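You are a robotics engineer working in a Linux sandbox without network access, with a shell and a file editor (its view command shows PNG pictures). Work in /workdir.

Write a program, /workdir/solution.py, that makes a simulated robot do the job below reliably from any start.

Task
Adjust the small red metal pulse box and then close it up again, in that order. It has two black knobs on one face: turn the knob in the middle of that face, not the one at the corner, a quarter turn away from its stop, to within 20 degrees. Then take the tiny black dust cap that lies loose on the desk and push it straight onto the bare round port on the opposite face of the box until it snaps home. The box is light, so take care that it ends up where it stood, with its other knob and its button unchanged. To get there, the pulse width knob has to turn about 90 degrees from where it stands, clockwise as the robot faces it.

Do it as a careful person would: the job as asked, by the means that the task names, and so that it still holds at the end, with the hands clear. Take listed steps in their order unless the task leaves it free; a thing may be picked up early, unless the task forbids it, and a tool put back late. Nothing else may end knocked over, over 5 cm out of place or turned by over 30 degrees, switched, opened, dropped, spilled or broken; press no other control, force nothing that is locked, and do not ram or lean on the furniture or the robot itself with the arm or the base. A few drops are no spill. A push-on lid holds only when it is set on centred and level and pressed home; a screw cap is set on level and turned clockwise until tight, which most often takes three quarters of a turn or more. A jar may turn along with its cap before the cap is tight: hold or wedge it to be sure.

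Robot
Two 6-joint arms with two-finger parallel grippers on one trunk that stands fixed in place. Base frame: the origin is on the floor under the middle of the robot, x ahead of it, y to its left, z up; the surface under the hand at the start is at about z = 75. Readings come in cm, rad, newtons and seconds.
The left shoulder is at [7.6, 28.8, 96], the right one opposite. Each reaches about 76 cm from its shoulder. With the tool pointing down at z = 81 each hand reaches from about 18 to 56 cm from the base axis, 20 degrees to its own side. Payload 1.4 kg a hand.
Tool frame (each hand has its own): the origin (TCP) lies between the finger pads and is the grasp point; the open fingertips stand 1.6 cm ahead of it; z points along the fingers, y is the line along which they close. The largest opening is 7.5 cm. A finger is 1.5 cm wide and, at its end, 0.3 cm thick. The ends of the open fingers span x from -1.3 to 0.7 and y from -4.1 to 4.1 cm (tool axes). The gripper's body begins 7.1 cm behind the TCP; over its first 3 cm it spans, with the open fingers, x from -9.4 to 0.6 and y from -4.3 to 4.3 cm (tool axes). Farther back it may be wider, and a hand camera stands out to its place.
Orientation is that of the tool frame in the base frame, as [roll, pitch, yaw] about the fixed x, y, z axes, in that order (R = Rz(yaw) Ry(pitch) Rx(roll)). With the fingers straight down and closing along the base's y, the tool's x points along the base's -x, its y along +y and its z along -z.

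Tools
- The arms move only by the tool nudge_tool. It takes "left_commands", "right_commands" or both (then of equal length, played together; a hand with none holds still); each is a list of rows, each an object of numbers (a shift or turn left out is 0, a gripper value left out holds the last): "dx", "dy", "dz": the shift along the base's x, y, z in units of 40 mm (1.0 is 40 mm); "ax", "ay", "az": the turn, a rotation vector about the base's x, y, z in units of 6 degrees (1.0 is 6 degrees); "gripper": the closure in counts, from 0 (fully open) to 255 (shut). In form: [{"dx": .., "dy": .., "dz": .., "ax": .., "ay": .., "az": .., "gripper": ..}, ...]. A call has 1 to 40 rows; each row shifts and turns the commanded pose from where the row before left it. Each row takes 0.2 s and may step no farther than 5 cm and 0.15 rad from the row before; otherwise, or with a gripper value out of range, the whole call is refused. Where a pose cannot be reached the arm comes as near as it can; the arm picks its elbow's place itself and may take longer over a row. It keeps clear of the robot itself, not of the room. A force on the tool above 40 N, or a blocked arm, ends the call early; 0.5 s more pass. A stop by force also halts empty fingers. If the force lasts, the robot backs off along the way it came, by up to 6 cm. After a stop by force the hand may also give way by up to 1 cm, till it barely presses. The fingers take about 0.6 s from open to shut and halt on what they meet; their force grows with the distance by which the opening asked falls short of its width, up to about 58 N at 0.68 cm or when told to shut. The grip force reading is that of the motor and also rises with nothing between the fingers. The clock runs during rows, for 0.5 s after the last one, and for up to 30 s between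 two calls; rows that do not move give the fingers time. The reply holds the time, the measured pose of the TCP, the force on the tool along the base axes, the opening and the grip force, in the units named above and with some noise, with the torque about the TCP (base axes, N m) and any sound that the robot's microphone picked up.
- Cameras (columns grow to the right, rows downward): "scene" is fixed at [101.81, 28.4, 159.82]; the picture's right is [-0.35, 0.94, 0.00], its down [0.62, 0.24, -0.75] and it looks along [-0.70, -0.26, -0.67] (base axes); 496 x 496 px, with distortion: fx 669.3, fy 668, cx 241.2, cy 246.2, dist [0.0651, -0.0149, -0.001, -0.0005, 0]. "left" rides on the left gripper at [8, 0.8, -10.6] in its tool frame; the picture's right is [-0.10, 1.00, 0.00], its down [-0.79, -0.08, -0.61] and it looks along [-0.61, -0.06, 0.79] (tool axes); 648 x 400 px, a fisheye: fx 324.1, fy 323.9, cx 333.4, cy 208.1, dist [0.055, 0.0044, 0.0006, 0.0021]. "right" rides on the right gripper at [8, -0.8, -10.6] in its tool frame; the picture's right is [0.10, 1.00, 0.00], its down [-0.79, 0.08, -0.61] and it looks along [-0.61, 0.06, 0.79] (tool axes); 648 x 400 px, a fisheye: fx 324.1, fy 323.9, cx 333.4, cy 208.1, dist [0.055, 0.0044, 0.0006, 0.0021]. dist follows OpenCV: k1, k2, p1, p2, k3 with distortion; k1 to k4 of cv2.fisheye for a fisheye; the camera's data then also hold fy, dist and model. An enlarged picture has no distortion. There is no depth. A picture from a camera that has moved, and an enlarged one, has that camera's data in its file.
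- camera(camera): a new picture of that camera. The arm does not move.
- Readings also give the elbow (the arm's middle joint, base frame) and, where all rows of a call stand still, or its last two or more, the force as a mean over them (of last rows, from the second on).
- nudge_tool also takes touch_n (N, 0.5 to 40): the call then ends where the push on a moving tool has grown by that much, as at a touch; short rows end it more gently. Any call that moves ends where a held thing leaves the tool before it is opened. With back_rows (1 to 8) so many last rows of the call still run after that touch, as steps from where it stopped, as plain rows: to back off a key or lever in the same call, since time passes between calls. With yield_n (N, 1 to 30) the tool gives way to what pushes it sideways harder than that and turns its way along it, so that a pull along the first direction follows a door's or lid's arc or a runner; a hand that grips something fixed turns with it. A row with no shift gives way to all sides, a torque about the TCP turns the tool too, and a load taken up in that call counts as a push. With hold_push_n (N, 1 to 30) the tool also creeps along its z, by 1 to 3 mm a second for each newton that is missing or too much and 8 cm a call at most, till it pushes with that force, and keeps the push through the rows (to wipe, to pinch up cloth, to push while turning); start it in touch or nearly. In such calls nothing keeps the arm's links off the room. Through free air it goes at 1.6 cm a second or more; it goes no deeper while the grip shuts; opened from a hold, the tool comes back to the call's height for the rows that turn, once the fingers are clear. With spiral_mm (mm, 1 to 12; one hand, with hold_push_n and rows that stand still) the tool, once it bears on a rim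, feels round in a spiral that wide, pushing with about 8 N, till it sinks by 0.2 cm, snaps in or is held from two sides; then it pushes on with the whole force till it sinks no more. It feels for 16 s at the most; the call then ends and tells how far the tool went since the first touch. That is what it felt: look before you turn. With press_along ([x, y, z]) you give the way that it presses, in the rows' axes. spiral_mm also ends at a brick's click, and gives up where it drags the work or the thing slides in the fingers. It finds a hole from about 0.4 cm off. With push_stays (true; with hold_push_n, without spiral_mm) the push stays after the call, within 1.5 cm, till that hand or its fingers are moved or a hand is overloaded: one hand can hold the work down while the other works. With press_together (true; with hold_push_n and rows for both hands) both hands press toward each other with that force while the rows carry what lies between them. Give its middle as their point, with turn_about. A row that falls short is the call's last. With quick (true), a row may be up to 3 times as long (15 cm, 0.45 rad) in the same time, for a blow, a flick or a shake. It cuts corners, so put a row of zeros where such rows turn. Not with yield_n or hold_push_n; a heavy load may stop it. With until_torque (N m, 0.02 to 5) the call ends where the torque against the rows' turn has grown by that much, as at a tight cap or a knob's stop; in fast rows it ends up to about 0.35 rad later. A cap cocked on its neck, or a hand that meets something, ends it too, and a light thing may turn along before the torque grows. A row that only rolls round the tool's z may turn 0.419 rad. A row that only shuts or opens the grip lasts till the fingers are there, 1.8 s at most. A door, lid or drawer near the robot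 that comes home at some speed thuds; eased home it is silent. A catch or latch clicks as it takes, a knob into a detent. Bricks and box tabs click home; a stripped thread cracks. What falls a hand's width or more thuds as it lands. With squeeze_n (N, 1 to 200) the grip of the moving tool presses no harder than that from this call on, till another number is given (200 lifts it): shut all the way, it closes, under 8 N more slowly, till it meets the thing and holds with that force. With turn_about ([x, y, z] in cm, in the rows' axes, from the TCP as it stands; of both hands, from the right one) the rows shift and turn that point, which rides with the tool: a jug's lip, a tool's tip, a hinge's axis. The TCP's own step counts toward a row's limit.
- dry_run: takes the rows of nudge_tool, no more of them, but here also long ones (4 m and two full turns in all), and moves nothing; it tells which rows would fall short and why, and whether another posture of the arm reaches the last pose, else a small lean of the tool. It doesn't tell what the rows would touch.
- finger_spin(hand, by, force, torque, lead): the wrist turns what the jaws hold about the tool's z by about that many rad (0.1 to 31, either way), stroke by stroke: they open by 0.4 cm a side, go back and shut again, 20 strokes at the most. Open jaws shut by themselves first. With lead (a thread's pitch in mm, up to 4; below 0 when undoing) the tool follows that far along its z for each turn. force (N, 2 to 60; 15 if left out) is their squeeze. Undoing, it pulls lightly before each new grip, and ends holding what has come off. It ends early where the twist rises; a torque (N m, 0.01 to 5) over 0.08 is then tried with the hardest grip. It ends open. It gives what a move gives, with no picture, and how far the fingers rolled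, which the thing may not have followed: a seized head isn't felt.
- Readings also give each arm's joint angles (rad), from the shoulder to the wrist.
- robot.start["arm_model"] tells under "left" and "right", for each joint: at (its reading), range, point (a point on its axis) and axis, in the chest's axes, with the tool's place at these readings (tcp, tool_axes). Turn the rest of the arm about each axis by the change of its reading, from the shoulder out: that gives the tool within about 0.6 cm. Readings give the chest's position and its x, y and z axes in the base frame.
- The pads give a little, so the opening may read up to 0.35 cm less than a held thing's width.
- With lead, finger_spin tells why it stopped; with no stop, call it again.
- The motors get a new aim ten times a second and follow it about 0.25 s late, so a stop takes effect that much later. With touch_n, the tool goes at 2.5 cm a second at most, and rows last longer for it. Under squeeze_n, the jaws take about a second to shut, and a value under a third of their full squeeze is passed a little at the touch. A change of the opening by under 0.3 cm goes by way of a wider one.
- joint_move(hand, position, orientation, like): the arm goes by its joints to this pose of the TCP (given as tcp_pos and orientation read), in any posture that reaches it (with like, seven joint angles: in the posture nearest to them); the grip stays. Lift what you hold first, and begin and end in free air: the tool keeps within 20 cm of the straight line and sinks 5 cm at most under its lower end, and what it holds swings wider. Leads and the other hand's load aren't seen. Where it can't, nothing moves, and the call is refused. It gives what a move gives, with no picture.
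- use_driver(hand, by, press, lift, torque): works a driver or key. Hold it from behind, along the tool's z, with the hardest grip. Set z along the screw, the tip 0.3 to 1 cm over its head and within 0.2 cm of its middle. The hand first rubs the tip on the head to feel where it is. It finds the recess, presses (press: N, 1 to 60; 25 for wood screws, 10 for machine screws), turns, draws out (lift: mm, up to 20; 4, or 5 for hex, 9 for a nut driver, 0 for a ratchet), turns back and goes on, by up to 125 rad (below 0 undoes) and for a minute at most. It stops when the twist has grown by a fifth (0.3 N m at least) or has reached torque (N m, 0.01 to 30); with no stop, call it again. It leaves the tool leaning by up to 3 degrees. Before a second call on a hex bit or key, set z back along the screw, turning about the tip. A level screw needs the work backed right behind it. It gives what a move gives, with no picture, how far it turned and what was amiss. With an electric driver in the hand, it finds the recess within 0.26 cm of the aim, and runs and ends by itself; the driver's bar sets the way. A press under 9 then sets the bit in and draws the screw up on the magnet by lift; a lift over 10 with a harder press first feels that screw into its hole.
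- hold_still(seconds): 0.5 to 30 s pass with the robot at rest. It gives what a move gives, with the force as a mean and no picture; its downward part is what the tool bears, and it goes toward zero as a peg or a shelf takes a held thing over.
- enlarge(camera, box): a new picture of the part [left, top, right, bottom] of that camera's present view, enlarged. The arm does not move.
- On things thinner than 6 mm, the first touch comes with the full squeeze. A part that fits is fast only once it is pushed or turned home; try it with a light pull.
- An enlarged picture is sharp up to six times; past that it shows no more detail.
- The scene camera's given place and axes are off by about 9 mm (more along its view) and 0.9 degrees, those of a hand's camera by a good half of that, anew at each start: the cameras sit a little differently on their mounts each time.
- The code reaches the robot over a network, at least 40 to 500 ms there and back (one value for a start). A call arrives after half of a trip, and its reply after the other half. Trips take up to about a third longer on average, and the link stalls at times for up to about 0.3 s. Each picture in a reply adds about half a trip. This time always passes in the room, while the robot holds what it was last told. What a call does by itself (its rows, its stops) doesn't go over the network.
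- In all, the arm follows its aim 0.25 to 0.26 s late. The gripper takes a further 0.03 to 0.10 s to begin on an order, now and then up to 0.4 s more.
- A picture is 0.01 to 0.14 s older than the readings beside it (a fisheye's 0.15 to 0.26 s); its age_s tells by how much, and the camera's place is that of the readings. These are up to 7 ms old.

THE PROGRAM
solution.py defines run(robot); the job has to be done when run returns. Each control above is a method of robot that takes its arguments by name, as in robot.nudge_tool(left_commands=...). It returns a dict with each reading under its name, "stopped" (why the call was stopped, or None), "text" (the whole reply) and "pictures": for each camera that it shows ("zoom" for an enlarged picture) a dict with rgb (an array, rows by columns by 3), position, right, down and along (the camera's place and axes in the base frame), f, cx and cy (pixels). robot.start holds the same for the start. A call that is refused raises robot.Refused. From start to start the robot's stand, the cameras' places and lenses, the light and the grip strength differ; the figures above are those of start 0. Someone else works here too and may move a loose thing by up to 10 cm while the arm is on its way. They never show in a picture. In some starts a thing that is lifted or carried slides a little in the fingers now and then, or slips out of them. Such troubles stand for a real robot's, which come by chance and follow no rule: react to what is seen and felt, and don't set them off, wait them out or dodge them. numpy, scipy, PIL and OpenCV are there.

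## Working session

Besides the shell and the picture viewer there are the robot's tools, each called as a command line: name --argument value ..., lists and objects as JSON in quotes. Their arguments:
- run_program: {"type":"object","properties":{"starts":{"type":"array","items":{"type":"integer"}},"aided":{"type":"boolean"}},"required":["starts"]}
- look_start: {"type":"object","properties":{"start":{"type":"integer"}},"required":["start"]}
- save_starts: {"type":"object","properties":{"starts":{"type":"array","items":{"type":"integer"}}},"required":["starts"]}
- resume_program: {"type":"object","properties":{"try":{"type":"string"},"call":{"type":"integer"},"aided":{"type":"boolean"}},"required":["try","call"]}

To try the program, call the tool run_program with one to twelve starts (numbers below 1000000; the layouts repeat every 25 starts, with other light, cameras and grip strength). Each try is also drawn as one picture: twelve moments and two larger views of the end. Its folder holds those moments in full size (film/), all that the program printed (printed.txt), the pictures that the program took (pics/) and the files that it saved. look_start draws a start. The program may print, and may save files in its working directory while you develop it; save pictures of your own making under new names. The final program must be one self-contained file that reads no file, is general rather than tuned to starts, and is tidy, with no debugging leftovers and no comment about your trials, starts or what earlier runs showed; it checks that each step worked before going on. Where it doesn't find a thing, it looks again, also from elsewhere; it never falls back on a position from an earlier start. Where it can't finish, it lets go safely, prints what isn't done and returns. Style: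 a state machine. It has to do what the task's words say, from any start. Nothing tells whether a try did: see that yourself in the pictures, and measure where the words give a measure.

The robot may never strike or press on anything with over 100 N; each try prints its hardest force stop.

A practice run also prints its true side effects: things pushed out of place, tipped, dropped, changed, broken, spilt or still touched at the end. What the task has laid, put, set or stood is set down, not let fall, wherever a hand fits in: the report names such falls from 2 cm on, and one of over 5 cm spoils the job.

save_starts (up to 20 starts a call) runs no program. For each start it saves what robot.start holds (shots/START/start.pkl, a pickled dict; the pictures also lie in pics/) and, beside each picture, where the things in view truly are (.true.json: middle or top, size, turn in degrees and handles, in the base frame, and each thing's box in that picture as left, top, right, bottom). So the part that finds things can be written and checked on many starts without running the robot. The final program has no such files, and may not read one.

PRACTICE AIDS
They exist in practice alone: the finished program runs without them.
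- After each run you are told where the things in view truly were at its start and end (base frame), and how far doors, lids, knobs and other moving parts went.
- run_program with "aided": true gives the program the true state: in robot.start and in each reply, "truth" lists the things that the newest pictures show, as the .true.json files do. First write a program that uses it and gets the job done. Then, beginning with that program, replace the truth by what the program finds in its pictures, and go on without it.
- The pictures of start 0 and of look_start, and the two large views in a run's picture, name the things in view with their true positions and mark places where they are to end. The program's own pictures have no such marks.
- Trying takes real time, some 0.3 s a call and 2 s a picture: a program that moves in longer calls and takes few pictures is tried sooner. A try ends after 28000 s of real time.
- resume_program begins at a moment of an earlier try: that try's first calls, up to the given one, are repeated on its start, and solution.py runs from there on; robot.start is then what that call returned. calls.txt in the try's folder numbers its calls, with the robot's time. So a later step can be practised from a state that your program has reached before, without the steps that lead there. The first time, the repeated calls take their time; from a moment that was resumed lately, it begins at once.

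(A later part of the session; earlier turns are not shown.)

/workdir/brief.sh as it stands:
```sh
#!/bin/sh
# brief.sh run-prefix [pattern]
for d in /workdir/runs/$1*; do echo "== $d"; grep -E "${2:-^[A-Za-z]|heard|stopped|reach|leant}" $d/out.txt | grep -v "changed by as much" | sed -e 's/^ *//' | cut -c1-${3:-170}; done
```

run_program --starts '[1,2,3,5,7,8,9,10,11,12,13,14]' --aided true

```text
start 1: the program ran to its end; ended at 242 s after 141 calls; force stops 0; side effects: none; picture: runs/019_start1/film.png
truly, at the start (base frame, cm): pulse width knob middle [35.8, -13.0, 76.2], turned to 0.0 degrees (shut 0.0, open 270.0); pulse box fibre port middle [41.3, -14.8, 76.2], turned 90.0 degrees; red pulse box middle [38.5, -13.1, 76.1], turned 0.0 degrees; pulse box power button middle [41.0, -13.5, 76.2], slid to -0.0 (shut 0.0, open 0.2); pulse rate knob middle [35.9, -11.4, 76.2], turned to 0.0 degrees (shut 0.0, open 270.0); green plug middle [44.0, 0.9, 75.3], turned -143.0 degrees; gate transformer board middle [37.9, -5.7, 76.4], turned -5.0 degrees; transformer wire middle [42.6, -3.5, 75.3]; transformer wire middle [42.8, -3.6, 75.3]; driver dust cap middle [46.0, -3.8, 75.8], turned -88.0 degrees; pulse box dust cap middle [52.0, 5.0, 75.5], turned -180.0 degrees; driver board middle [49.5, -4.0, 76.0], turned 2.0 degrees; 3A gate lead plug middle [55.3, -6.0, 75.3], turned 137.0 degrees; white phono tail middle [59.4, -12.6, 75.5]; audio jack plug middle [57.9, -8.4, 76.0], turned -5.0 degrees; 4A gate lead plug middle [54.8, -4.7, 75.3], turned 160.0 degrees
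truly, at the end (base frame, cm): pulse width knob middle [35.7, -12.9, 76.2], turned to 90.7 degrees (shut 0.0, open 270.0); pulse box fibre port middle [41.2, -14.6, 76.2], turned 90.0 degrees; red pulse box middle [38.4, -12.9, 76.1], turned 0.0 degrees; pulse rate knob middle [35.7, -11.3, 76.2], turned to 0.0 degrees (shut 0.0, open 270.0); pulse box power button middle [40.9, -13.3, 76.2], slid to -0.0 (shut 0.0, open 0.2); pulse box dust cap middle [41.6, -14.6, 76.2], turned -90.0 degrees; gate transformer board middle [37.9, -5.7, 76.4], turned -5.0 degrees; transformer wire middle [42.6, -3.5, 75.3]; transformer wire middle [42.8, -3.6, 75.3]; driver dust cap middle [46.0, -3.8, 75.8], turned -88.0 degrees; driver board middle [49.5, -4.0, 76.0], turned 2.0 degrees; green plug middle [44.0, 0.9, 75.3], turned -143.0 degrees; 3A gate lead plug middle [55.3, -6.0, 75.3], turned 137.0 degrees; 4A gate lead plug middle [54.8, -4.7, 75.3], turned 160.0 degrees; 1A gate lead plug middle [57.1, -8.0, 75.3], turned 155.0 degrees; audio jack plug middle [57.9, -8.4, 76.0], turned -5.0 degrees
truly, parts that move: pulse width knob turns from 0 (shut) to 270 (open) degrees: 0 at the start, 0 to 90.7 on the way, 90.7 at the end; pulse box power button slides from 0 (shut) to 2 (open) mm: -0 at the start, -0 to -0 on the way, -0 at the end; pulse rate knob turns from 0 (shut) to 270 (open) degrees: 0 at the start, 0 to 0 on the way, 0 at the end

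start 2: the program ran to its end; ended at 284 s after 157 calls; force stops 0; side effects: none; picture: runs/019_start2/film.png
truly, at the start (base frame, cm): pulse width knob middle [35.8, -8.0, 76.2], turned to 0.0 degrees (shut 0.0, open 270.0); pulse box fibre port middle [41.3, -9.8, 76.2], turned 90.0 degrees; red pulse box middle [38.5, -8.1, 76.1], turned 0.0 degrees; pulse box power button middle [41.0, -8.5, 76.2], slid to -0.0 (shut 0.0, open 0.2); pulse rate knob middle [35.9, -6.4, 76.2], turned to 0.0 degrees (shut 0.0, open 270.0); gate transformer board middle [37.9, -0.7, 76.4], turned -5.0 degrees; transformer wire middle [42.8, 1.4, 75.3]; transformer wire middle [42.6, 1.5, 75.3]; driver dust cap middle [46.0, 1.2, 75.8], turned -89.0 degrees; driver board middle [49.5, 1.0, 76.0], turned 1.0 degrees; green plug middle [44.0, 5.9, 75.3], turned -143.0 degrees; white phono tail middle [59.4, -7.6, 75.5]; audio jack plug middle [57.9, -3.5, 76.0], turned -5.0 degrees; yellow-ringed fibre plug middle [62.4, -12.4, 75.8], turned 96.0 degrees; white phono plug middle [59.5, -3.5, 75.9], turned -26.0 degrees; black audio lead middle [61.5, -8.4, 75.2]
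truly, at the end (base frame, cm): pulse width knob middle [35.6, -8.0, 76.2], turned to 88.8 degrees (shut 0.0, open 270.0); pulse box fibre port middle [41.1, -9.7, 76.2], turned 90.0 degrees; red pulse box middle [38.3, -8.0, 76.1], turned 0.0 degrees; pulse rate knob middle [35.6, -6.4, 76.2], turned to 0.0 degrees (shut 0.0, open 270.0); pulse box power button middle [40.8, -8.4, 76.2], slid to -0.0 (shut 0.0, open 0.2); pulse box dust cap middle [41.5, -9.7, 76.2], turned -90.0 degrees; gate transformer board middle [37.9, -0.7, 76.4], turned -5.0 degrees; transformer wire middle [42.8, 1.4, 75.3]; transformer wire middle [42.6, 1.5, 75.3]; driver dust cap middle [46.0, 1.2, 75.8], turned -89.0 degrees; driver board middle [49.5, 1.0, 76.0], turned 1.0 degrees; green plug middle [44.0, 5.9, 75.3], turned -143.0 degrees; 3A gate lead plug middle [55.3, -1.0, 75.3], turned 137.0 degrees; 4A gate lead plug middle [54.8, 0.3, 75.3], turned 160.0 degrees; 1A gate lead plug middle [57.1, -3.0, 75.3], turned 155.0 degrees; audio jack plug middle [57.9, -3.5, 76.0], turned -5.0 degrees
truly, parts that move: pulse width knob turns from 0 (shut) to 270 (open) degrees: 0 at the start, 0 to 88.8 on the way, 88.8 at the end; pulse box power button slides from 0 (shut) to 2 (open) mm: -0 at the start, -0 to -0 on the way, -0 at the end; pulse rate knob turns from 0 (shut) to 270 (open) degrees: 0 at the start, 0 to 0 on the way, 0 at the end; phase switch slides from 0 (shut) to 2 (open) mm: 0 at the start, 0 to 0 on the way, 0 at the end

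start 3: the program ran to its end; ended at 315 s after 166 calls; force stops 0; side effects: none; picture: runs/019_start3/film.png
truly, at the start (base frame, cm): pulse width knob middle [30.8, -8.0, 76.2], turned to 0.0 degrees (shut 0.0, open 270.0); pulse box fibre port middle [36.3, -9.8, 76.2], turned 90.0 degrees; green plug middle [39.0, 5.9, 75.3], turned -143.0 degrees; gate transformer board middle [32.9, -0.7, 76.4], turned -5.0 degrees; transformer wire middle [37.6, 1.5, 75.3]; transformer wire middle [37.8, 1.4, 75.3]; driver dust cap middle [41.0, 1.2, 75.8], turned -89.0 degrees; driver board middle [44.5, 1.0, 76.0], turned 1.0 degrees; pulse box dust cap middle [47.0, 10.0, 75.5], turned 180.0 degrees; pulse rate knob middle [30.9, -6.4, 76.2], turned to 0.0 degrees (shut 0.0, open 270.0); red pulse box middle [33.5, -8.1, 76.1], turned 0.0 degrees; 4A gate lead plug middle [49.8, 0.3, 75.3], turned 160.0 degrees; 3A gate lead plug middle [50.3, -1.0, 75.3], turned 137.0 degrees; 2A gate lead plug middle [52.3, -1.3, 75.3], turned -38.0 degrees; 1A gate lead plug middle [52.1, -3.0, 75.3], turned 155.0 degrees; audio jack plug middle [52.9, -3.5, 76.0], turned -5.0 degrees
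truly, at the end (base frame, cm): pulse width knob middle [30.7, -8.2, 76.2], turned to 89.1 degrees (shut 0.0, open 270.0); pulse box fibre port middle [36.2, -9.9, 76.2], turned 90.0 degrees; red pulse box middle [33.4, -8.2, 76.1], turned 0.0 degrees; pulse rate knob middle [30.7, -6.5, 76.2], turned to 0.0 degrees (shut 0.0, open 270.0); pulse box dust cap middle [36.6, -9.9, 76.2], turned -90.0 degrees; gate transformer board middle [32.9, -0.7, 76.4], turned -5.0 degrees; transformer wire middle [37.8, 1.4, 75.3]; transformer wire middle [37.6, 1.5, 75.3]; driver dust cap middle [41.0, 1.2, 75.8], turned -89.0 degrees; driver board middle [44.5, 1.0, 76.0], turned 1.0 degrees; green plug middle [39.0, 5.9, 75.3], turned -143.0 degrees; 3A gate lead plug middle [50.3, -1.0, 75.3], turned 137.0 degrees; 4A gate lead plug middle [49.8, 0.3, 75.3], turned 160.0 degrees; 1A gate lead plug middle [52.1, -3.0, 75.3], turned 155.0 degrees; audio jack plug middle [52.9, -3.5, 76.0], turned -5.0 degrees; 2A gate lead plug middle [52.3, -1.3, 75.3], turned -38.0 degrees
truly, parts that move: pulse width knob turns from 0 (shut) to 270 (open) degrees: 0 at the start, 0 to 89.1 on the way, 89.1 at the end; pulse rate knob turns from 0 (shut) to 270 (open) degrees: 0 at the start, 0 to 0 on the way, 0 at the end; pulse box power button slides from 0 (shut) to 2 (open) mm: -0 at the start, -0 to -0 on the way, -0 at the end; yellow-ringed fibre plug's bayonet sleeve turns from 90 (shut) to 0 (open) degrees: 0 at the start, 0 to 0 on the way, 0 at the end; phase switch slides from 0 (shut) to 2 (open) mm: 0 at the start, 0 to 0 on the way, 0 at the end

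start 5: the program ran to its end; ended at 270 s after 131 calls; force stops 0; side effects: none; picture: runs/019_start5/film.png
truly, at the start (base frame, cm): pulse width knob middle [35.8, -8.0, 76.2], turned to 0.0 degrees (shut 0.0, open 270.0); pulse box fibre port middle [41.3, -9.8, 76.2], turned 90.0 degrees; pulse rate knob middle [35.9, -6.4, 76.2], turned to 0.0 degrees (shut 0.0, open 270.0); red pulse box middle [38.5, -8.1, 76.1], turned 0.0 degrees; pulse box power button middle [41.0, -8.5, 76.2], slid to -0.0 (shut 0.0, open 0.2); gate transformer board middle [37.9, -0.7, 76.4], turned -5.0 degrees; transformer wire middle [42.6, 1.5, 75.3]; transformer wire middle [42.8, 1.4, 75.3]; green plug middle [44.0, 5.9, 75.3], turned -143.0 degrees; driver dust cap middle [46.0, 1.2, 75.8], turned -89.0 degrees; driver board middle [49.5, 1.0, 76.0], turned 1.0 degrees; pulse box dust cap middle [52.0, 10.0, 75.5], turned 180.0 degrees; 3A gate lead plug middle [55.3, -1.0, 75.3], turned 137.0 degrees; 4A gate lead plug middle [54.8, 0.3, 75.3], turned 160.0 degrees; black twist tie middle [58.5, -8.1, 75.5]; audio jack plug middle [57.9, -3.5, 76.0], turned -5.0 degrees
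truly, at the end (base frame, cm): pulse width knob middle [35.8, -8.2, 76.2], turned to 90.7 degrees (shut 0.0, open 270.0); pulse box fibre port middle [41.2, -10.0, 76.2], turned 89.0 degrees; red pulse box middle [38.5, -8.3, 76.1], turned -1.0 degrees; pulse rate knob middle [35.8, -6.6, 76.2], turned to 0.0 degrees (shut 0.0, open 270.0); pulse box power button middle [40.9, -8.7, 76.2], slid to -0.0 (shut 0.0, open 0.2); pulse box dust cap middle [41.6, -10.0, 76.2], turned -91.0 degrees; gate transformer board middle [37.9, -0.7, 76.4], turned -5.0 degrees; transformer wire middle [42.8, 1.4, 75.3]; transformer wire middle [42.6, 1.5, 75.3]; driver dust cap middle [46.0, 1.2, 75.8], turned -89.0 degrees; driver board middle [49.5, 1.0, 76.0], turned 1.0 degrees; green plug middle [44.0, 5.9, 75.3], turned -143.0 degrees; 3A gate lead plug middle [55.3, -1.0, 75.3], turned 137.0 degrees; 4A gate lead plug middle [54.8, 0.3, 75.3], turned 160.0 degrees; 1A gate lead plug middle [57.1, -3.0, 75.3], turned 155.0 degrees; audio jack plug middle [57.9, -3.5, 76.0], turned -5.0 degrees
truly, parts that move: pulse width knob turns from 0 (shut) to 270 (open) degrees: 0 at the start, 0 to 90.7 on the way, 90.7 at the end; pulse rate knob turns from 0 (shut) to 270 (open) degrees: 0 at the start, 0 to 0 on the way, 0 at the end; pulse box power button slides from 0 (shut) to 2 (open) mm: -0 at the start, -0 to -0 on the way, -0 at the end

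start 7: the program ran to its end; ended at 563 s after 400 calls; force stops 0; side effects: none; picture: runs/019_start7/film.png
truly, at the start (base frame, cm): pulse width knob middle [35.8, -13.0, 76.2], turned to 0.0 degrees (shut 0.0, open 270.0); pulse box fibre port middle [41.3, -14.8, 76.2], turned 90.0 degrees; gate transformer board middle [37.9, -5.7, 76.4], turned -5.0 degrees; green plug middle [44.0, 0.9, 75.3], turned -143.0 degrees; transformer wire middle [42.6, -3.5, 75.3]; transformer wire middle [42.8, -3.6, 75.3]; driver dust cap middle [46.0, -3.8, 75.8], turned -89.0 degrees; pulse rate knob middle [35.9, -11.4, 76.2], turned to 0.0 degrees (shut 0.0, open 270.0); driver board middle [49.5, -4.0, 76.0], turned 1.0 degrees; pulse box dust cap middle [52.0, 5.0, 75.5], turned 180.0 degrees; red pulse box middle [38.5, -13.1, 76.1], turned 0.0 degrees; 4A gate lead plug middle [54.8, -4.7, 75.3], turned 160.0 degrees; 3A gate lead plug middle [55.3, -6.0, 75.3], turned 137.0 degrees; 2A gate lead plug middle [57.3, -6.3, 75.3], turned -38.0 degrees; 1A gate lead plug middle [57.1, -8.0, 75.3], turned 155.0 degrees; audio jack plug middle [57.9, -8.5, 76.0], turned -5.0 degrees
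truly, at the end (base frame, cm): pulse width knob middle [35.1, -12.8, 76.2], turned to 89.8 degrees (shut 0.0, open 270.0); pulse box fibre port middle [40.6, -14.4, 76.2], turned 91.0 degrees; red pulse box middle [37.8, -12.8, 76.1], turned 1.0 degrees; pulse rate knob middle [35.1, -11.2, 76.2], turned to 0.0 degrees (shut 0.0, open 270.0); pulse box power button middle [40.3, -13.2, 76.2], slid to -0.0 (shut 0.0, open 0.2); pulse box dust cap middle [41.0, -14.4, 76.2], turned -89.0 degrees; gate transformer board middle [37.9, -5.7, 76.4], turned -5.0 degrees; transformer wire middle [42.6, -3.5, 75.3]; transformer wire middle [42.8, -3.6, 75.3]; driver dust cap middle [46.0, -3.8, 75.8], turned -89.0 degrees; driver board middle [49.5, -4.0, 76.0], turned 1.0 degrees; green plug middle [44.0, 0.9, 75.3], turned -143.0 degrees; 3A gate lead plug middle [55.3, -6.0, 75.3], turned 137.0 degrees; 4A gate lead plug middle [54.8, -4.7, 75.3], turned 160.0 degrees; 1A gate lead plug middle [57.1, -8.0, 75.3], turned 155.0 degrees; audio jack plug middle [57.9, -8.5, 76.0], turned -5.0 degrees
truly, parts that move: pulse width knob turns from 0 (shut) to 270 (open) degrees: 0 at the start, 0 to 89.8 on the way, 89.8 at the end; pulse rate knob turns from 0 (shut) to 270 (open) degrees: 0 at the start, 0 to 0 on the way, 0 at the end; pulse box power button slides from 0 (shut) to 2 (open) mm: -0 at the start, -0 to -0 on the way, -0 at the end

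start 8: the program ran to its end; ended at 269 s after 143 calls; force stops 0; side effects: none; picture: runs/019_start8/film.png
truly, at the start (base frame, cm): pulse width knob middle [35.8, -8.0, 76.2], turned to 0.0 degrees (shut 0.0, open 270.0); pulse box fibre port middle [41.3, -9.8, 76.2], turned 90.0 degrees; red pulse box middle [38.5, -8.1, 76.1], turned 0.0 degrees; pulse box power button middle [41.0, -8.5, 76.2], slid to -0.0 (shut 0.0, open 0.2); pulse rate knob middle [35.9, -6.4, 76.2], turned to 0.0 degrees (shut 0.0, open 270.0); gate transformer board middle [37.9, -0.7, 76.4], turned -5.0 degrees; transformer wire middle [42.8, 1.4, 75.3]; transformer wire middle [42.6, 1.5, 75.3]; driver dust cap middle [46.0, 1.2, 75.8], turned -89.0 degrees; driver board middle [49.5, 1.0, 76.0], turned 1.0 degrees; green plug middle [44.0, 5.9, 75.3], turned -143.0 degrees; white phono tail middle [59.4, -7.6, 75.5]; 3A gate lead plug middle [55.3, -1.0, 75.3], turned 137.0 degrees; red phono tail middle [59.6, -7.4, 75.5]; audio jack plug middle [57.9, -3.5, 76.0], turned -5.0 degrees; 4A gate lead plug middle [54.8, 0.3, 75.3], turned 160.0 degrees
truly, at the end (base frame, cm): pulse width knob middle [35.8, -7.7, 76.2], turned to 90.4 degrees (shut 0.0, open 270.0); pulse box fibre port middle [41.3, -9.5, 76.2], turned 90.0 degrees; red pulse box middle [38.5, -7.8, 76.1], turned 0.0 degrees; pulse box power button middle [41.0, -8.2, 76.2], slid to -0.0 (shut 0.0, open 0.2); pulse rate knob middle [35.8, -6.1, 76.2], turned to 0.0 degrees (shut 0.0, open 270.0); pulse box dust cap middle [41.7, -9.5, 76.2], turned -90.0 degrees; gate transformer board middle [37.9, -0.7, 76.4], turned -5.0 degrees; transformer wire middle [42.8, 1.4, 75.3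]; transformer wire middle [42.6, 1.5, 75.3]; driver dust cap middle [46.0, 1.2, 75.8], turned -89.0 degrees; driver board middle [49.5, 1.0, 76.0], turned 1.0 degrees; green plug middle [44.0, 5.9, 75.3], turned -143.0 degrees; 3A gate lead plug middle [55.3, -1.0, 75.3], turned 137.0 degrees; 4A gate lead plug middle [54.8, 0.3, 75.3], turned 160.0 degrees; 1A gate lead plug middle [57.1, -3.0, 75.3], turned 155.0 degrees; audio jack plug middle [57.9, -3.5, 76.0], turned -5.0 degrees
truly, parts that move: pulse width knob turns from 0 (shut) to 270 (open) degrees: 0 at the start, 0 to 90.4 on the way, 90.4 at the end; pulse box power button slides from 0 (shut) to 2 (open) mm: -0 at the start, -0 to -0 on the way, -0 at the end; pulse rate knob turns from 0 (shut) to 270 (open) degrees: 0 at the start, 0 to 0 on the way, 0 at the end

start 9: the program ran to its end; ended at 293 s after 149 calls; force stops 0; side effects: none; picture: runs/019_start9/film.png
truly, at the start (base frame, cm): pulse width knob middle [30.8, -8.0, 76.2], turned to 0.0 degrees (shut 0.0, open 270.0); pulse box fibre port middle [36.3, -9.8, 76.2], turned 90.0 degrees; pulse box power button middle [36.0, -8.5, 76.2], slid to -0.0 (shut 0.0, open 0.2); red pulse box middle [33.5, -8.1, 76.1], turned 0.0 degrees; pulse rate knob middle [30.9, -6.4, 76.2], turned to 0.0 degrees (shut 0.0, open 270.0); gate transformer board middle [32.9, -0.7, 76.4], turned -5.0 degrees; driver dust cap middle [41.0, 1.2, 75.8], turned -89.0 degrees; transformer wire middle [37.8, 1.4, 75.3]; transformer wire middle [37.6, 1.5, 75.3]; green plug middle [39.0, 5.9, 75.3], turned -143.0 degrees; driver board middle [44.5, 1.0, 76.0], turned 1.0 degrees; white phono tail middle [54.4, -7.6, 75.5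]; red phono tail middle [54.6, -7.4, 75.5]; 3A gate lead plug middle [50.3, -1.0, 75.3], turned 137.0 degrees; 4A gate lead plug middle [49.8, 0.3, 75.3], turned 160.0 degrees; yellow-ringed fibre plug middle [57.4, -12.4, 75.8], turned 96.0 degrees
truly, at the end (base frame, cm): pulse width knob middle [30.9, -8.1, 76.2], turned to 89.9 degrees (shut 0.0, open 270.0); pulse box fibre port middle [36.3, -9.9, 76.2], turned 90.0 degrees; red pulse box middle [33.6, -8.2, 76.1], turned 0.0 degrees; pulse box power button middle [36.0, -8.6, 76.2], slid to -0.0 (shut 0.0, open 0.2); pulse rate knob middle [30.9, -6.5, 76.2], turned to 0.0 degrees (shut 0.0, open 270.0); pulse box dust cap middle [36.7, -9.9, 76.2], turned -90.0 degrees; gate transformer board middle [32.9, -0.7, 76.4], turned -5.0 degrees; transformer wire middle [37.8, 1.4, 75.3]; transformer wire middle [37.6, 1.5, 75.3]; driver dust cap middle [41.0, 1.2, 75.8], turned -89.0 degrees; driver board middle [44.5, 1.0, 76.0], turned 1.0 degrees; green plug middle [39.0, 5.9, 75.3], turned -143.0 degrees; 3A gate lead plug middle [50.3, -1.0, 75.3], turned 137.0 degrees; 4A gate lead plug middle [49.8, 0.3, 75.3], turned 160.0 degrees; 1A gate lead plug middle [52.1, -3.0, 75.3], turned 155.0 degrees; audio jack plug middle [52.9, -3.5, 76.0], turned -5.0 degrees
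truly, parts that move: pulse width knob turns from 0 (shut) to 270 (open) degrees: 0 at the start, 0 to 89.9 on the way, 89.9 at the end; pulse box power button slides from 0 (shut) to 2 (open) mm: -0 at the start, -0 to -0 on the way, -0 at the end; pulse rate knob turns from 0 (shut) to 270 (open) degrees: 0 at the start, 0 to 0 on the way, 0 at the end; phase switch slides from 0 (shut) to 2 (open) mm: 0 at the start, 0 to 0 on the way, 0 at the end

start 10: the program ran to its end; ended at 317 s after 167 calls; force stops 0; side effects: none; picture: runs/019_start10/film.png
truly, at the start (base frame, cm): pulse width knob middle [35.8, -13.0, 76.2], turned to 0.0 degrees (shut 0.0, open 270.0); pulse box fibre port middle [41.3, -14.8, 76.2], turned 90.0 degrees; pulse box power button middle [41.0, -13.5, 76.2], slid to -0.0 (shut 0.0, open 0.2); red pulse box middle [38.5, -13.1, 76.1], turned 0.0 degrees; pulse rate knob middle [35.9, -11.4, 76.2], turned to 0.0 degrees (shut 0.0, open 270.0); gate transformer board middle [37.9, -5.7, 76.4], turned -5.0 degrees; green plug middle [44.0, 0.9, 75.3], turned -143.0 degrees; transformer wire middle [42.6, -3.5, 75.3]; transformer wire middle [42.8, -3.6, 75.3]; driver dust cap middle [46.0, -3.8, 75.8], turned -89.0 degrees; black audio lead middle [61.5, -13.4, 75.2]; audio jack plug middle [57.9, -8.5, 76.0], turned -5.0 degrees; orange fibre lead middle [61.6, -12.8, 75.4]; 1A gate lead plug middle [57.1, -8.0, 75.3], turned 155.0 degrees; driver board middle [49.5, -4.0, 76.0], turned 1.0 degrees; 3A gate lead plug middle [55.3, -6.0, 75.3], turned 137.0 degrees
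truly, at the end (base frame, cm): pulse width knob middle [35.8, -12.7, 76.2], turned to 90.3 degrees (shut 0.0, open 270.0); pulse box fibre port middle [41.3, -14.4, 76.2], turned 89.0 degrees; red pulse box middle [38.5, -12.7, 76.1], turned -1.0 degrees; pulse box power button middle [40.9, -13.1, 76.2], slid to -0.0 (shut 0.0, open 0.2); pulse rate knob middle [35.8, -11.0, 76.2], turned to 0.0 degrees (shut 0.0, open 270.0); pulse box dust cap middle [41.7, -14.4, 76.2], turned -91.0 degrees; gate transformer board middle [37.9, -5.7, 76.4], turned -5.0 degrees; transformer wire middle [42.8, -3.6, 75.3]; transformer wire middle [42.6, -3.5, 75.3]; driver dust cap middle [46.0, -3.8, 75.8], turned -89.0 degrees; driver board middle [49.5, -4.0, 76.0], turned 1.0 degrees; green plug middle [44.0, 0.9, 75.3], turned -143.0 degrees; 3A gate lead plug middle [55.3, -6.0, 75.3], turned 137.0 degrees; 4A gate lead plug middle [54.8, -4.7, 75.3], turned 160.0 degrees; 1A gate lead plug middle [57.1, -8.0, 75.3], turned 155.0 degrees; audio jack plug middle [57.9, -8.5, 76.0], turned -5.0 degrees
truly, parts that move: pulse width knob turns from 0 (shut) to 270 (open) degrees: 0 at the start, 0 to 90.3 on the way, 90.3 at the end; pulse box power button slides from 0 (shut) to 2 (open) mm: -0 at the start, -0 to -0 on the way, -0 at the end; pulse rate knob turns from 0 (shut) to 270 (open) degrees: 0 at the start, 0 to 0 on the way, 0 at the end

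start 11: the program ran to its end; ended at 407 s after 241 calls; force stops 0; side effects: interrupter was pushed out of place; interrupter is still touched; picture: runs/019_start11/film.png
truly, at the start (base frame, cm): pulse width knob middle [35.8, -8.0, 76.2], turned to 0.0 degrees (shut 0.0, open 270.0); pulse box fibre port middle [41.3, -9.8, 76.2], turned 90.0 degrees; pulse rate knob middle [35.9, -6.4, 76.2], turned to 0.0 degrees (shut 0.0, open 270.0); gate transformer board middle [37.9, -0.7, 76.4], turned -5.0 degrees; red pulse box middle [38.5, -8.1, 76.1], turned 0.0 degrees; green plug middle [44.0, 5.9, 75.3], turned -143.0 degrees; pulse box power button middle [41.0, -8.5, 76.2], slid to -0.0 (shut 0.0, open 0.2); transformer wire middle [42.6, 1.5, 75.3]; transformer wire middle [42.8, 1.4, 75.3]; driver dust cap middle [46.0, 1.2, 75.8], turned -89.0 degrees; pulse box dust cap middle [52.0, 10.0, 75.5], turned 180.0 degrees; driver board middle [49.5, 1.0, 76.0], turned 1.0 degrees; 4A gate lead plug middle [54.8, 0.3, 75.3], turned 160.0 degrees; 3A gate lead plug middle [55.3, -1.0, 75.3], turned 137.0 degrees; 2A gate lead plug middle [57.3, -1.3, 75.3], turned -38.0 degrees; 1A gate lead plug middle [57.1, -3.0, 75.3], turned 155.0 degrees
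truly, at the end (base frame, cm): pulse width knob middle [40.8, -11.3, 78.9], turned to 90.7 degrees (shut 0.0, open 270.0); pulse box fibre port middle [40.0, -6.4, 81.8], turned -152.0 degrees; red pulse box middle [39.7, -9.3, 80.2], turned 120.0 degrees; pulse box dust cap middle [39.8, -6.1, 82.0], turned 23.0 degrees; pulse rate knob middle [39.4, -12.1, 78.8], turned to 0.0 degrees (shut 0.0, open 270.0); gate transformer board middle [37.9, -0.7, 76.4], turned -5.0 degrees; transformer wire middle [42.8, 1.4, 75.3]; transformer wire middle [42.6, 1.5, 75.3]; driver dust cap middle [46.0, 1.2, 75.8], turned -89.0 degrees; driver board middle [49.5, 1.0, 76.0], turned 1.0 degrees; green plug middle [44.0, 5.9, 75.3], turned -143.0 degrees; 4A gate lead plug middle [54.8, 0.3, 75.3], turned 160.0 degrees; 3A gate lead plug middle [55.3, -1.0, 75.3], turned 137.0 degrees; 1A gate lead plug middle [57.1, -3.0, 75.3], turned 155.0 degrees; audio jack plug middle [57.9, -3.5, 76.0], turned -5.0 degrees; 2A gate lead plug middle [57.3, -1.3, 75.3], turned -38.0 degrees
truly, parts that move: pulse width knob turns from 0 (shut) to 270 (open) degrees: 0 at the start, 0 to 90.7 on the way, 90.7 at the end; pulse rate knob turns from 0 (shut) to 270 (open) degrees: 0 at the start, 0 to 0 on the way, 0 at the end; pulse box power button slides from 0 (shut) to 2 (open) mm: -0 at the start, -0 to -0 on the way, -0 at the end

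start 12: the program ran to its end; ended at 311 s after 145 calls; force stops 0; side effects: none; picture: runs/019_start12/film.png
truly, at the start (base frame, cm): pulse width knob middle [30.8, -8.0, 76.2], turned to 0.0 degrees (shut 0.0, open 270.0); pulse box fibre port middle [36.3, -9.8, 76.2], turned 90.0 degrees; pulse box power button middle [36.0, -8.5, 76.2], slid to -0.0 (shut 0.0, open 0.2); red pulse box middle [33.5, -8.1, 76.1], turned 0.0 degrees; pulse rate knob middle [30.9, -6.4, 76.2], turned to 0.0 degrees (shut 0.0, open 270.0); green plug middle [39.0, 5.9, 75.3], turned -143.0 degrees; gate transformer board middle [32.9, -0.7, 76.4], turned -5.0 degrees; transformer wire middle [37.6, 1.5, 75.3]; transformer wire middle [37.8, 1.4, 75.3]; driver dust cap middle [41.0, 1.2, 75.8], turned -89.0 degrees; pulse box dust cap middle [47.0, 10.0, 75.5], turned 180.0 degrees; driver board middle [44.5, 1.0, 76.0], turned 1.0 degrees; yellow-ringed fibre plug middle [57.4, -12.4, 75.8], turned 96.0 degrees; 4A gate lead plug middle [49.8, 0.3, 75.3], turned 160.0 degrees; 3A gate lead plug middle [50.3, -1.0, 75.3], turned 137.0 degrees; black audio lead middle [56.5, -8.4, 75.2]
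truly, at the end (base frame, cm): pulse width knob middle [30.8, -7.9, 76.2], turned to 88.6 degrees (shut 0.0, open 270.0); pulse box fibre port middle [36.3, -9.6, 76.2], turned 90.0 degrees; red pulse box middle [33.5, -8.0, 76.1], turned 0.0 degrees; pulse rate knob middle [30.8, -6.3, 76.2], turned to 0.0 degrees (shut 0.0, open 270.0); pulse box power button middle [36.0, -8.3, 76.2], slid to -0.0 (shut 0.0, open 0.2); pulse box dust cap middle [36.7, -9.6, 76.2], turned -90.0 degrees; gate transformer board middle [32.9, -0.7, 76.4], turned -5.0 degrees; transformer wire middle [37.6, 1.5, 75.3]; transformer wire middle [37.8, 1.4, 75.3]; driver dust cap middle [41.0, 1.2, 75.8], turned -89.0 degrees; driver board middle [44.5, 1.0, 76.0], turned 1.0 degrees; green plug middle [39.0, 5.9, 75.3], turned -143.0 degrees; 3A gate lead plug middle [50.3, -1.0, 75.3], turned 137.0 degrees; 1A gate lead plug middle [52.1, -3.0, 75.3], turned 155.0 degrees; audio jack plug middle [52.9, -3.5, 76.0], turned -5.0 degrees; 2A gate lead plug middle [52.3, -1.3, 75.3], turned -38.0 degrees
truly, parts that move: pulse width knob turns from 0 (shut) to 270 (open) degrees: 0 at the start, 0 to 88.6 on the way, 88.6 at the end; pulse box power button slides from 0 (shut) to 2 (open) mm: -0 at the start, -0 to -0 on the way, -0 at the end; pulse rate knob turns from 0 (shut) to 270 (open) degrees: 0 at the start, 0 to 0 on the way, 0 at the end

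start 13: the program ran to its end; ended at 265 s after 134 calls; force stops 0; side effects: none; picture: runs/019_start13/film.png
truly, at the start (base frame, cm): pulse width knob middle [35.8, -13.0, 76.2], turned to 0.0 degrees (shut 0.0, open 270.0); pulse box fibre port middle [41.3, -14.8, 76.2], turned 90.0 degrees; green plug middle [44.0, 0.9, 75.3], turned -143.0 degrees; gate transformer board middle [37.9, -5.7, 76.4], turned -5.0 degrees; transformer wire middle [42.6, -3.5, 75.3]; transformer wire middle [42.8, -3.6, 75.3]; driver dust cap middle [46.0, -3.8, 75.8], turned -89.0 degrees; pulse box dust cap middle [52.0, 5.0, 75.5], turned 180.0 degrees; pulse rate knob middle [35.9, -11.4, 76.2], turned to 0.0 degrees (shut 0.0, open 270.0); driver board middle [49.5, -4.0, 76.0], turned 1.0 degrees; red pulse box middle [38.5, -13.1, 76.1], turned 0.0 degrees; pulse box power button middle [41.0, -13.5, 76.2], slid to -0.0 (shut 0.0, open 0.2); 4A gate lead plug middle [54.8, -4.7, 75.3], turned 160.0 degrees; audio jack plug middle [57.9, -8.5, 76.0], turned -5.0 degrees; white phono plug middle [59.5, -8.5, 75.9], turned -26.0 degrees; number 4 gate lead middle [64.0, -2.3, 75.2]
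truly, at the end (base frame, cm): pulse width knob middle [35.7, -13.1, 76.2], turned to 89.9 degrees (shut 0.0, open 270.0); pulse box fibre port middle [41.2, -14.8, 76.2], turned 89.0 degrees; red pulse box middle [38.4, -13.1, 76.1], turned -1.0 degrees; pulse rate knob middle [35.8, -11.5, 76.2], turned to 0.0 degrees (shut 0.0, open 270.0); pulse box power button middle [40.9, -13.6, 76.2], slid to -0.0 (shut 0.0, open 0.2); pulse box dust cap middle [41.6, -14.8, 76.2], turned -91.0 degrees; gate transformer board middle [37.9, -5.7, 76.4], turned -5.0 degrees; transformer wire middle [42.8, -3.6, 75.3]; transformer wire middle [42.6, -3.5, 75.3]; driver dust cap middle [46.0, -3.8, 75.8], turned -89.0 degrees; driver board middle [49.5, -4.0, 76.0], turned 1.0 degrees; green plug middle [44.0, 0.9, 75.3], turned -143.0 degrees; 3A gate lead plug middle [55.3, -6.0, 75.3], turned 137.0 degrees; 4A gate lead plug middle [54.8, -4.7, 75.3], turned 160.0 degrees; 1A gate lead plug middle [57.1, -8.0, 75.3], turned 155.0 degrees; audio jack plug middle [57.9, -8.5, 76.0], turned -5.0 degrees
truly, parts that move: pulse width knob turns from 0 (shut) to 270 (open) degrees: 0 at the start, 0 to 89.9 on the way, 89.9 at the end; pulse rate knob turns from 0 (shut) to 270 (open) degrees: 0 at the start, 0 to 0 on the way, 0 at the end; pulse box power button slides from 0 (shut) to 2 (open) mm: -0 at the start, -0 to -0 on the way, -0 at the end; phase switch slides from 0 (shut) to 2 (open) mm: 0 at the start, 0 to 0 on the way, 0 at the end

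start 14: the program ran to its end; ended at 241 s after 132 calls; force stops 0; side effects: none; picture: runs/019_start14/film.png
truly, at the start (base frame, cm): pulse width knob middle [35.8, -8.0, 76.2], turned to 0.0 degrees (shut 0.0, open 270.0); pulse box fibre port middle [41.3, -9.8, 76.2], turned 90.0 degrees; pulse rate knob middle [35.9, -6.4, 76.2], turned to 0.0 degrees (shut 0.0, open 270.0); red pulse box middle [38.5, -8.1, 76.1], turned 0.0 degrees; pulse box power button middle [41.0, -8.5, 76.2], slid to -0.0 (shut 0.0, open 0.2); gate transformer board middle [37.9, -0.7, 76.4], turned -5.0 degrees; transformer wire middle [42.6, 1.5, 75.3]; transformer wire middle [42.8, 1.4, 75.3]; green plug middle [44.0, 5.9, 75.3], turned -143.0 degrees; driver dust cap middle [46.0, 1.2, 75.8], turned -89.0 degrees; driver board middle [49.5, 1.0, 76.0], turned 1.0 degrees; pulse box dust cap middle [52.0, 10.0, 75.5], turned 180.0 degrees; 3A gate lead plug middle [55.3, -1.0, 75.3], turned 137.0 degrees; 4A gate lead plug middle [54.8, 0.3, 75.3], turned 160.0 degrees; audio jack plug middle [57.9, -3.5, 76.0], turned -5.0 degrees; white phono plug middle [59.5, -3.5, 75.9], turned -26.0 degrees
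truly, at the end (base frame, cm): pulse width knob middle [35.6, -8.2, 76.2], turned to 90.5 degrees (shut 0.0, open 270.0); pulse box fibre port middle [41.1, -9.9, 76.2], turned 90.0 degrees; red pulse box middle [38.3, -8.2, 76.1], turned 0.0 degrees; pulse box power button middle [40.7, -8.6, 76.2], slid to -0.0 (shut 0.0, open 0.2); pulse rate knob middle [35.6, -6.6, 76.2], turned to 0.0 degrees (shut 0.0, open 270.0); pulse box dust cap middle [41.5, -9.9, 76.2], turned -90.0 degrees; gate transformer board middle [37.9, -0.7, 76.4], turned -5.0 degrees; transformer wire middle [42.8, 1.4, 75.3]; transformer wire middle [42.6, 1.5, 75.3]; driver dust cap middle [46.0, 1.2, 75.8], turned -89.0 degrees; driver board middle [49.5, 1.0, 76.0], turned 1.0 degrees; green plug middle [44.0, 5.9, 75.3], turned -143.0 degrees; 3A gate lead plug middle [55.3, -1.0, 75.3], turned 137.0 degrees; 4A gate lead plug middle [54.8, 0.3, 75.3], turned 160.0 degrees; 1A gate lead plug middle [57.1, -3.0, 75.3], turned 155.0 degrees; audio jack plug middle [57.9, -3.5, 76.0], turned -5.0 degrees
truly, parts that move: pulse width knob turns from 0 (shut) to 270 (open) degrees: 0 at the start, 0 to 90.5 on the way, 90.5 at the end; pulse rate knob turns from 0 (shut) to 270 (open) degrees: 0 at the start, 0 to 0 on the way, 0 at the end; pulse box power button slides from 0 (shut) to 2 (open) mm: -0 at the start, -0 to -0 on the way, -0 at the end; phase switch slides from 0 (shut) to 2 (open) mm: 0 at the start, 0 to 0 on the way, 0 at the end
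```

```bash
cd /workdir; ./brief.sh 019 "Setback|Giving|heard|stopped|^put|no touch|seated|Traceback|Error" 150
```

```text
== /workdir/runs/019_start1
put 0.1541365565140827 0.3401717660363575
.127 t209 l n2 [39.02 -8.66 83.39] F[-2.5, 2.3, 3.1] w0.78 g28.4 q[ 41  35 123 -34  51 -74]   heard: snap
seated [-0.79  0.06 -0.01]
put 0.11555540753099772 0.15732617651957995
== /workdir/runs/019_start10
Setback: the box slid down in the fingers.
put 0.13308547949653513 0.5659417211315891
put 0.3259021445225164 0.42559119412639995
.153 t281 l n2 [39.19 -8.64 82.03] F[-3.1, 2.5, 2.3] w0.75 g42.2 q[ 38  40 119 -35  39 -72]   heard: snap
seated [-0.94 -0.03 -0.02]
put 0.2574401993888229 0.23438062082443772
== /workdir/runs/019_start11
put 0.1109632962898015 0.46990084207812466
.239 t404 l n2 [41.13 -5.61 81.74] F[-3.1, 5.5, 4.1] w0.76 g31.9 q[  34   38  119  -19   42 -117]   heard: snap
seated [-0.61  0.04 -0.07]
Setback: the left arm cannot reach [40.8 -4.8 82.2].
Setback: the left arm cannot reach [41.3 -5.1 81.9].
Setback: the left arm cannot reach [41.3 -5.1 81.9].
Setback: the left arm cannot reach [41.3 -5.1 81.9].
Setback: the left arm cannot reach [41.3 -5.1 81.9].
Setback: the left arm cannot reach [41.3 -5.1 81.9].
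Setback: the left arm cannot reach [41.3 -5.1 81.9].
Setback: the left arm cannot reach [41.3 -5.1 81.9].
Setback: the left arm cannot reach [41.3 -5.1 81.9].
Setback: the left arm cannot reach [41.3 -5.1 81.9].
Setback: the left arm cannot reach [41.3 -5.1 81.9].
Setback: the left arm cannot reach [41.3 -5.1 81.9].
Setback: the left arm cannot reach [41.3 -5.1 81.9].
Setback: the left arm cannot reach [41.3 -5.1 81.9].
Setback: the left arm cannot reach [41.3 -5.1 81.9].
Giving up.
== /workdir/runs/019_start12
put 0.13790546764434272 0.1739604334592828
.131 t271 l n2 [32.45 -3.8  83.64] F[-4.0, 3.8, 3.0] w0.75 g45.8 q[ 46  26 148 -54  61 -84]   heard: snap
seated [-0.77  0.04  0.01]
put 0.06510379282302205 0.3002509762178546
== /workdir/runs/019_start13
put 0.27078990231697475 0.3651483096707642
.120 t228 l n2 [38.23 -9.73 82.62] F[-1.8, 2.5, 2.2] w0.78 g25.3 q[ 39  42 123 -46  38 -81]   heard: snap
seated [-0.95 -0.12  0.06]
put 0.11194448407272585 0.5172414414437346
== /workdir/runs/019_start14
put 0.20196983297597024 0.20586824320730104
.118 t207 l n2 [38.91 -3.31 82.53] F[-2.4, 2.0, 3.4] w0.76 g46.6 q[ 38  31 134 -37  55 -93]   heard: snap
seated [-0.77  0.03  0.03]
put 0.17717878275456628 0.14082301241551615
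== /workdir/runs/019_start2
put 0.3330972844650456 0.49459132898580677
.82 t156 r n30 [36.39 -9.35 79.67] F[-2.0, -1.3, 0.9] w0.0 g38.5 q[29 42 91 49 79  1]   stopped in row 9 (right hand): the held thing left the tool; t
Setback: the right hand lost what it held.
.143 t250 l n2 [37.76 -3.71 83.24] F[-2.7, 3.5, 1.6] w0.76 g37.1 q[ 40  28 135 -35  56 -87]   heard: snap
seated [-0.75  0.02  0.01]
put 0.1579636678985327 0.9692022409725153
== /workdir/runs/019_start3
.17 t30 r n23 [32.3  -6.88 79.38] F[3.1, 1.4, -1.9] w0.0 g40.8 q[ 32  37 101  44  81  43]   stopped in row 7 (right hand): the held thing left the too
Setback: the right hand lost what it held.
put 0.5036103338573406 0.25372784403735393
.152 t278 l n2 [33.08 -4.65 82.74] F[-1.6, 1.3, 1.3] w0.75 g45.5 q[ 46  29 145 -51  60 -96]   heard: snap
seated [-0.77  0.03  0.03]
put 0.28501083957626394 0.09863125137309887
== /workdir/runs/019_start5
put 0.11263225413761523 0.6087853601597295
.117 t232 l n2 [38.81 -4.32 82.91] F[-3.0, 2.8, 1.9] w0.76 g46.5 q[ 37  31 131 -33  49 -89]   heard: snap
seated [-0.88 -0.06  0.03]
put 0.40331611614924706 0.30544162296693167
== /workdir/runs/019_start7
put 0.3099066372251948 0.3904920682189551
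Setback: the box slid down in the fingers.
.91 t154 r n3 [ 37.64 -12.23  79.33] F[0.6, 0.0, 0.6] w0.0 g38.5 q[26 38 98 43 90 24]   stopped in row 1 (right hand): the held thing left the tool; t
Setback: the right hand lost what it held.
Setback: the cap did not snap home.
put 0.21450024033492054 0.18932644216526606
.386 t529 l n2 [38.99 -8.07 82.36] F[-4.9, 4.7, 4.8] w0.75 g38.3 q[ 38  38 119 -27  41 -86]   heard: snap
seated [-0.78  0.05  0.01]
put 0.12801839225248038 0.132134736063548
== /workdir/runs/019_start8
.13 t24 r n6 [37.8  -7.22 79.41] F[0.9, -0.6, -0.1] w0.0 g43.5 q[33 42 90 46 91 33]   stopped in row 6 (right hand): the held thing left the tool; the
Setback: the right hand lost what it held.
put 0.3209684221617555 0.19338963452322763
.129 t234 l n2 [37.86 -4.21 83.14] F[-3.4, 3.7, 0.1] w0.73 g45.2 q[ 43  27 134 -33  64 -88]   heard: snap
seated [-0.77  0.04  0.  ]
put 0.277029549651542 0.266852756623753
== /workdir/runs/019_start9
put 0.1377296140191898 0.189573384468697
.135 t257 l n2 [34.33 -3.88 81.47] F[-0.2, 0.8, 3.3] w0.76 g34.8 q[ 41  28 138 -35  52 -90]   heard: snap
seated [-0.74  0.01  0.04]
put 0.07971611203836634 0.48264981868370965
```

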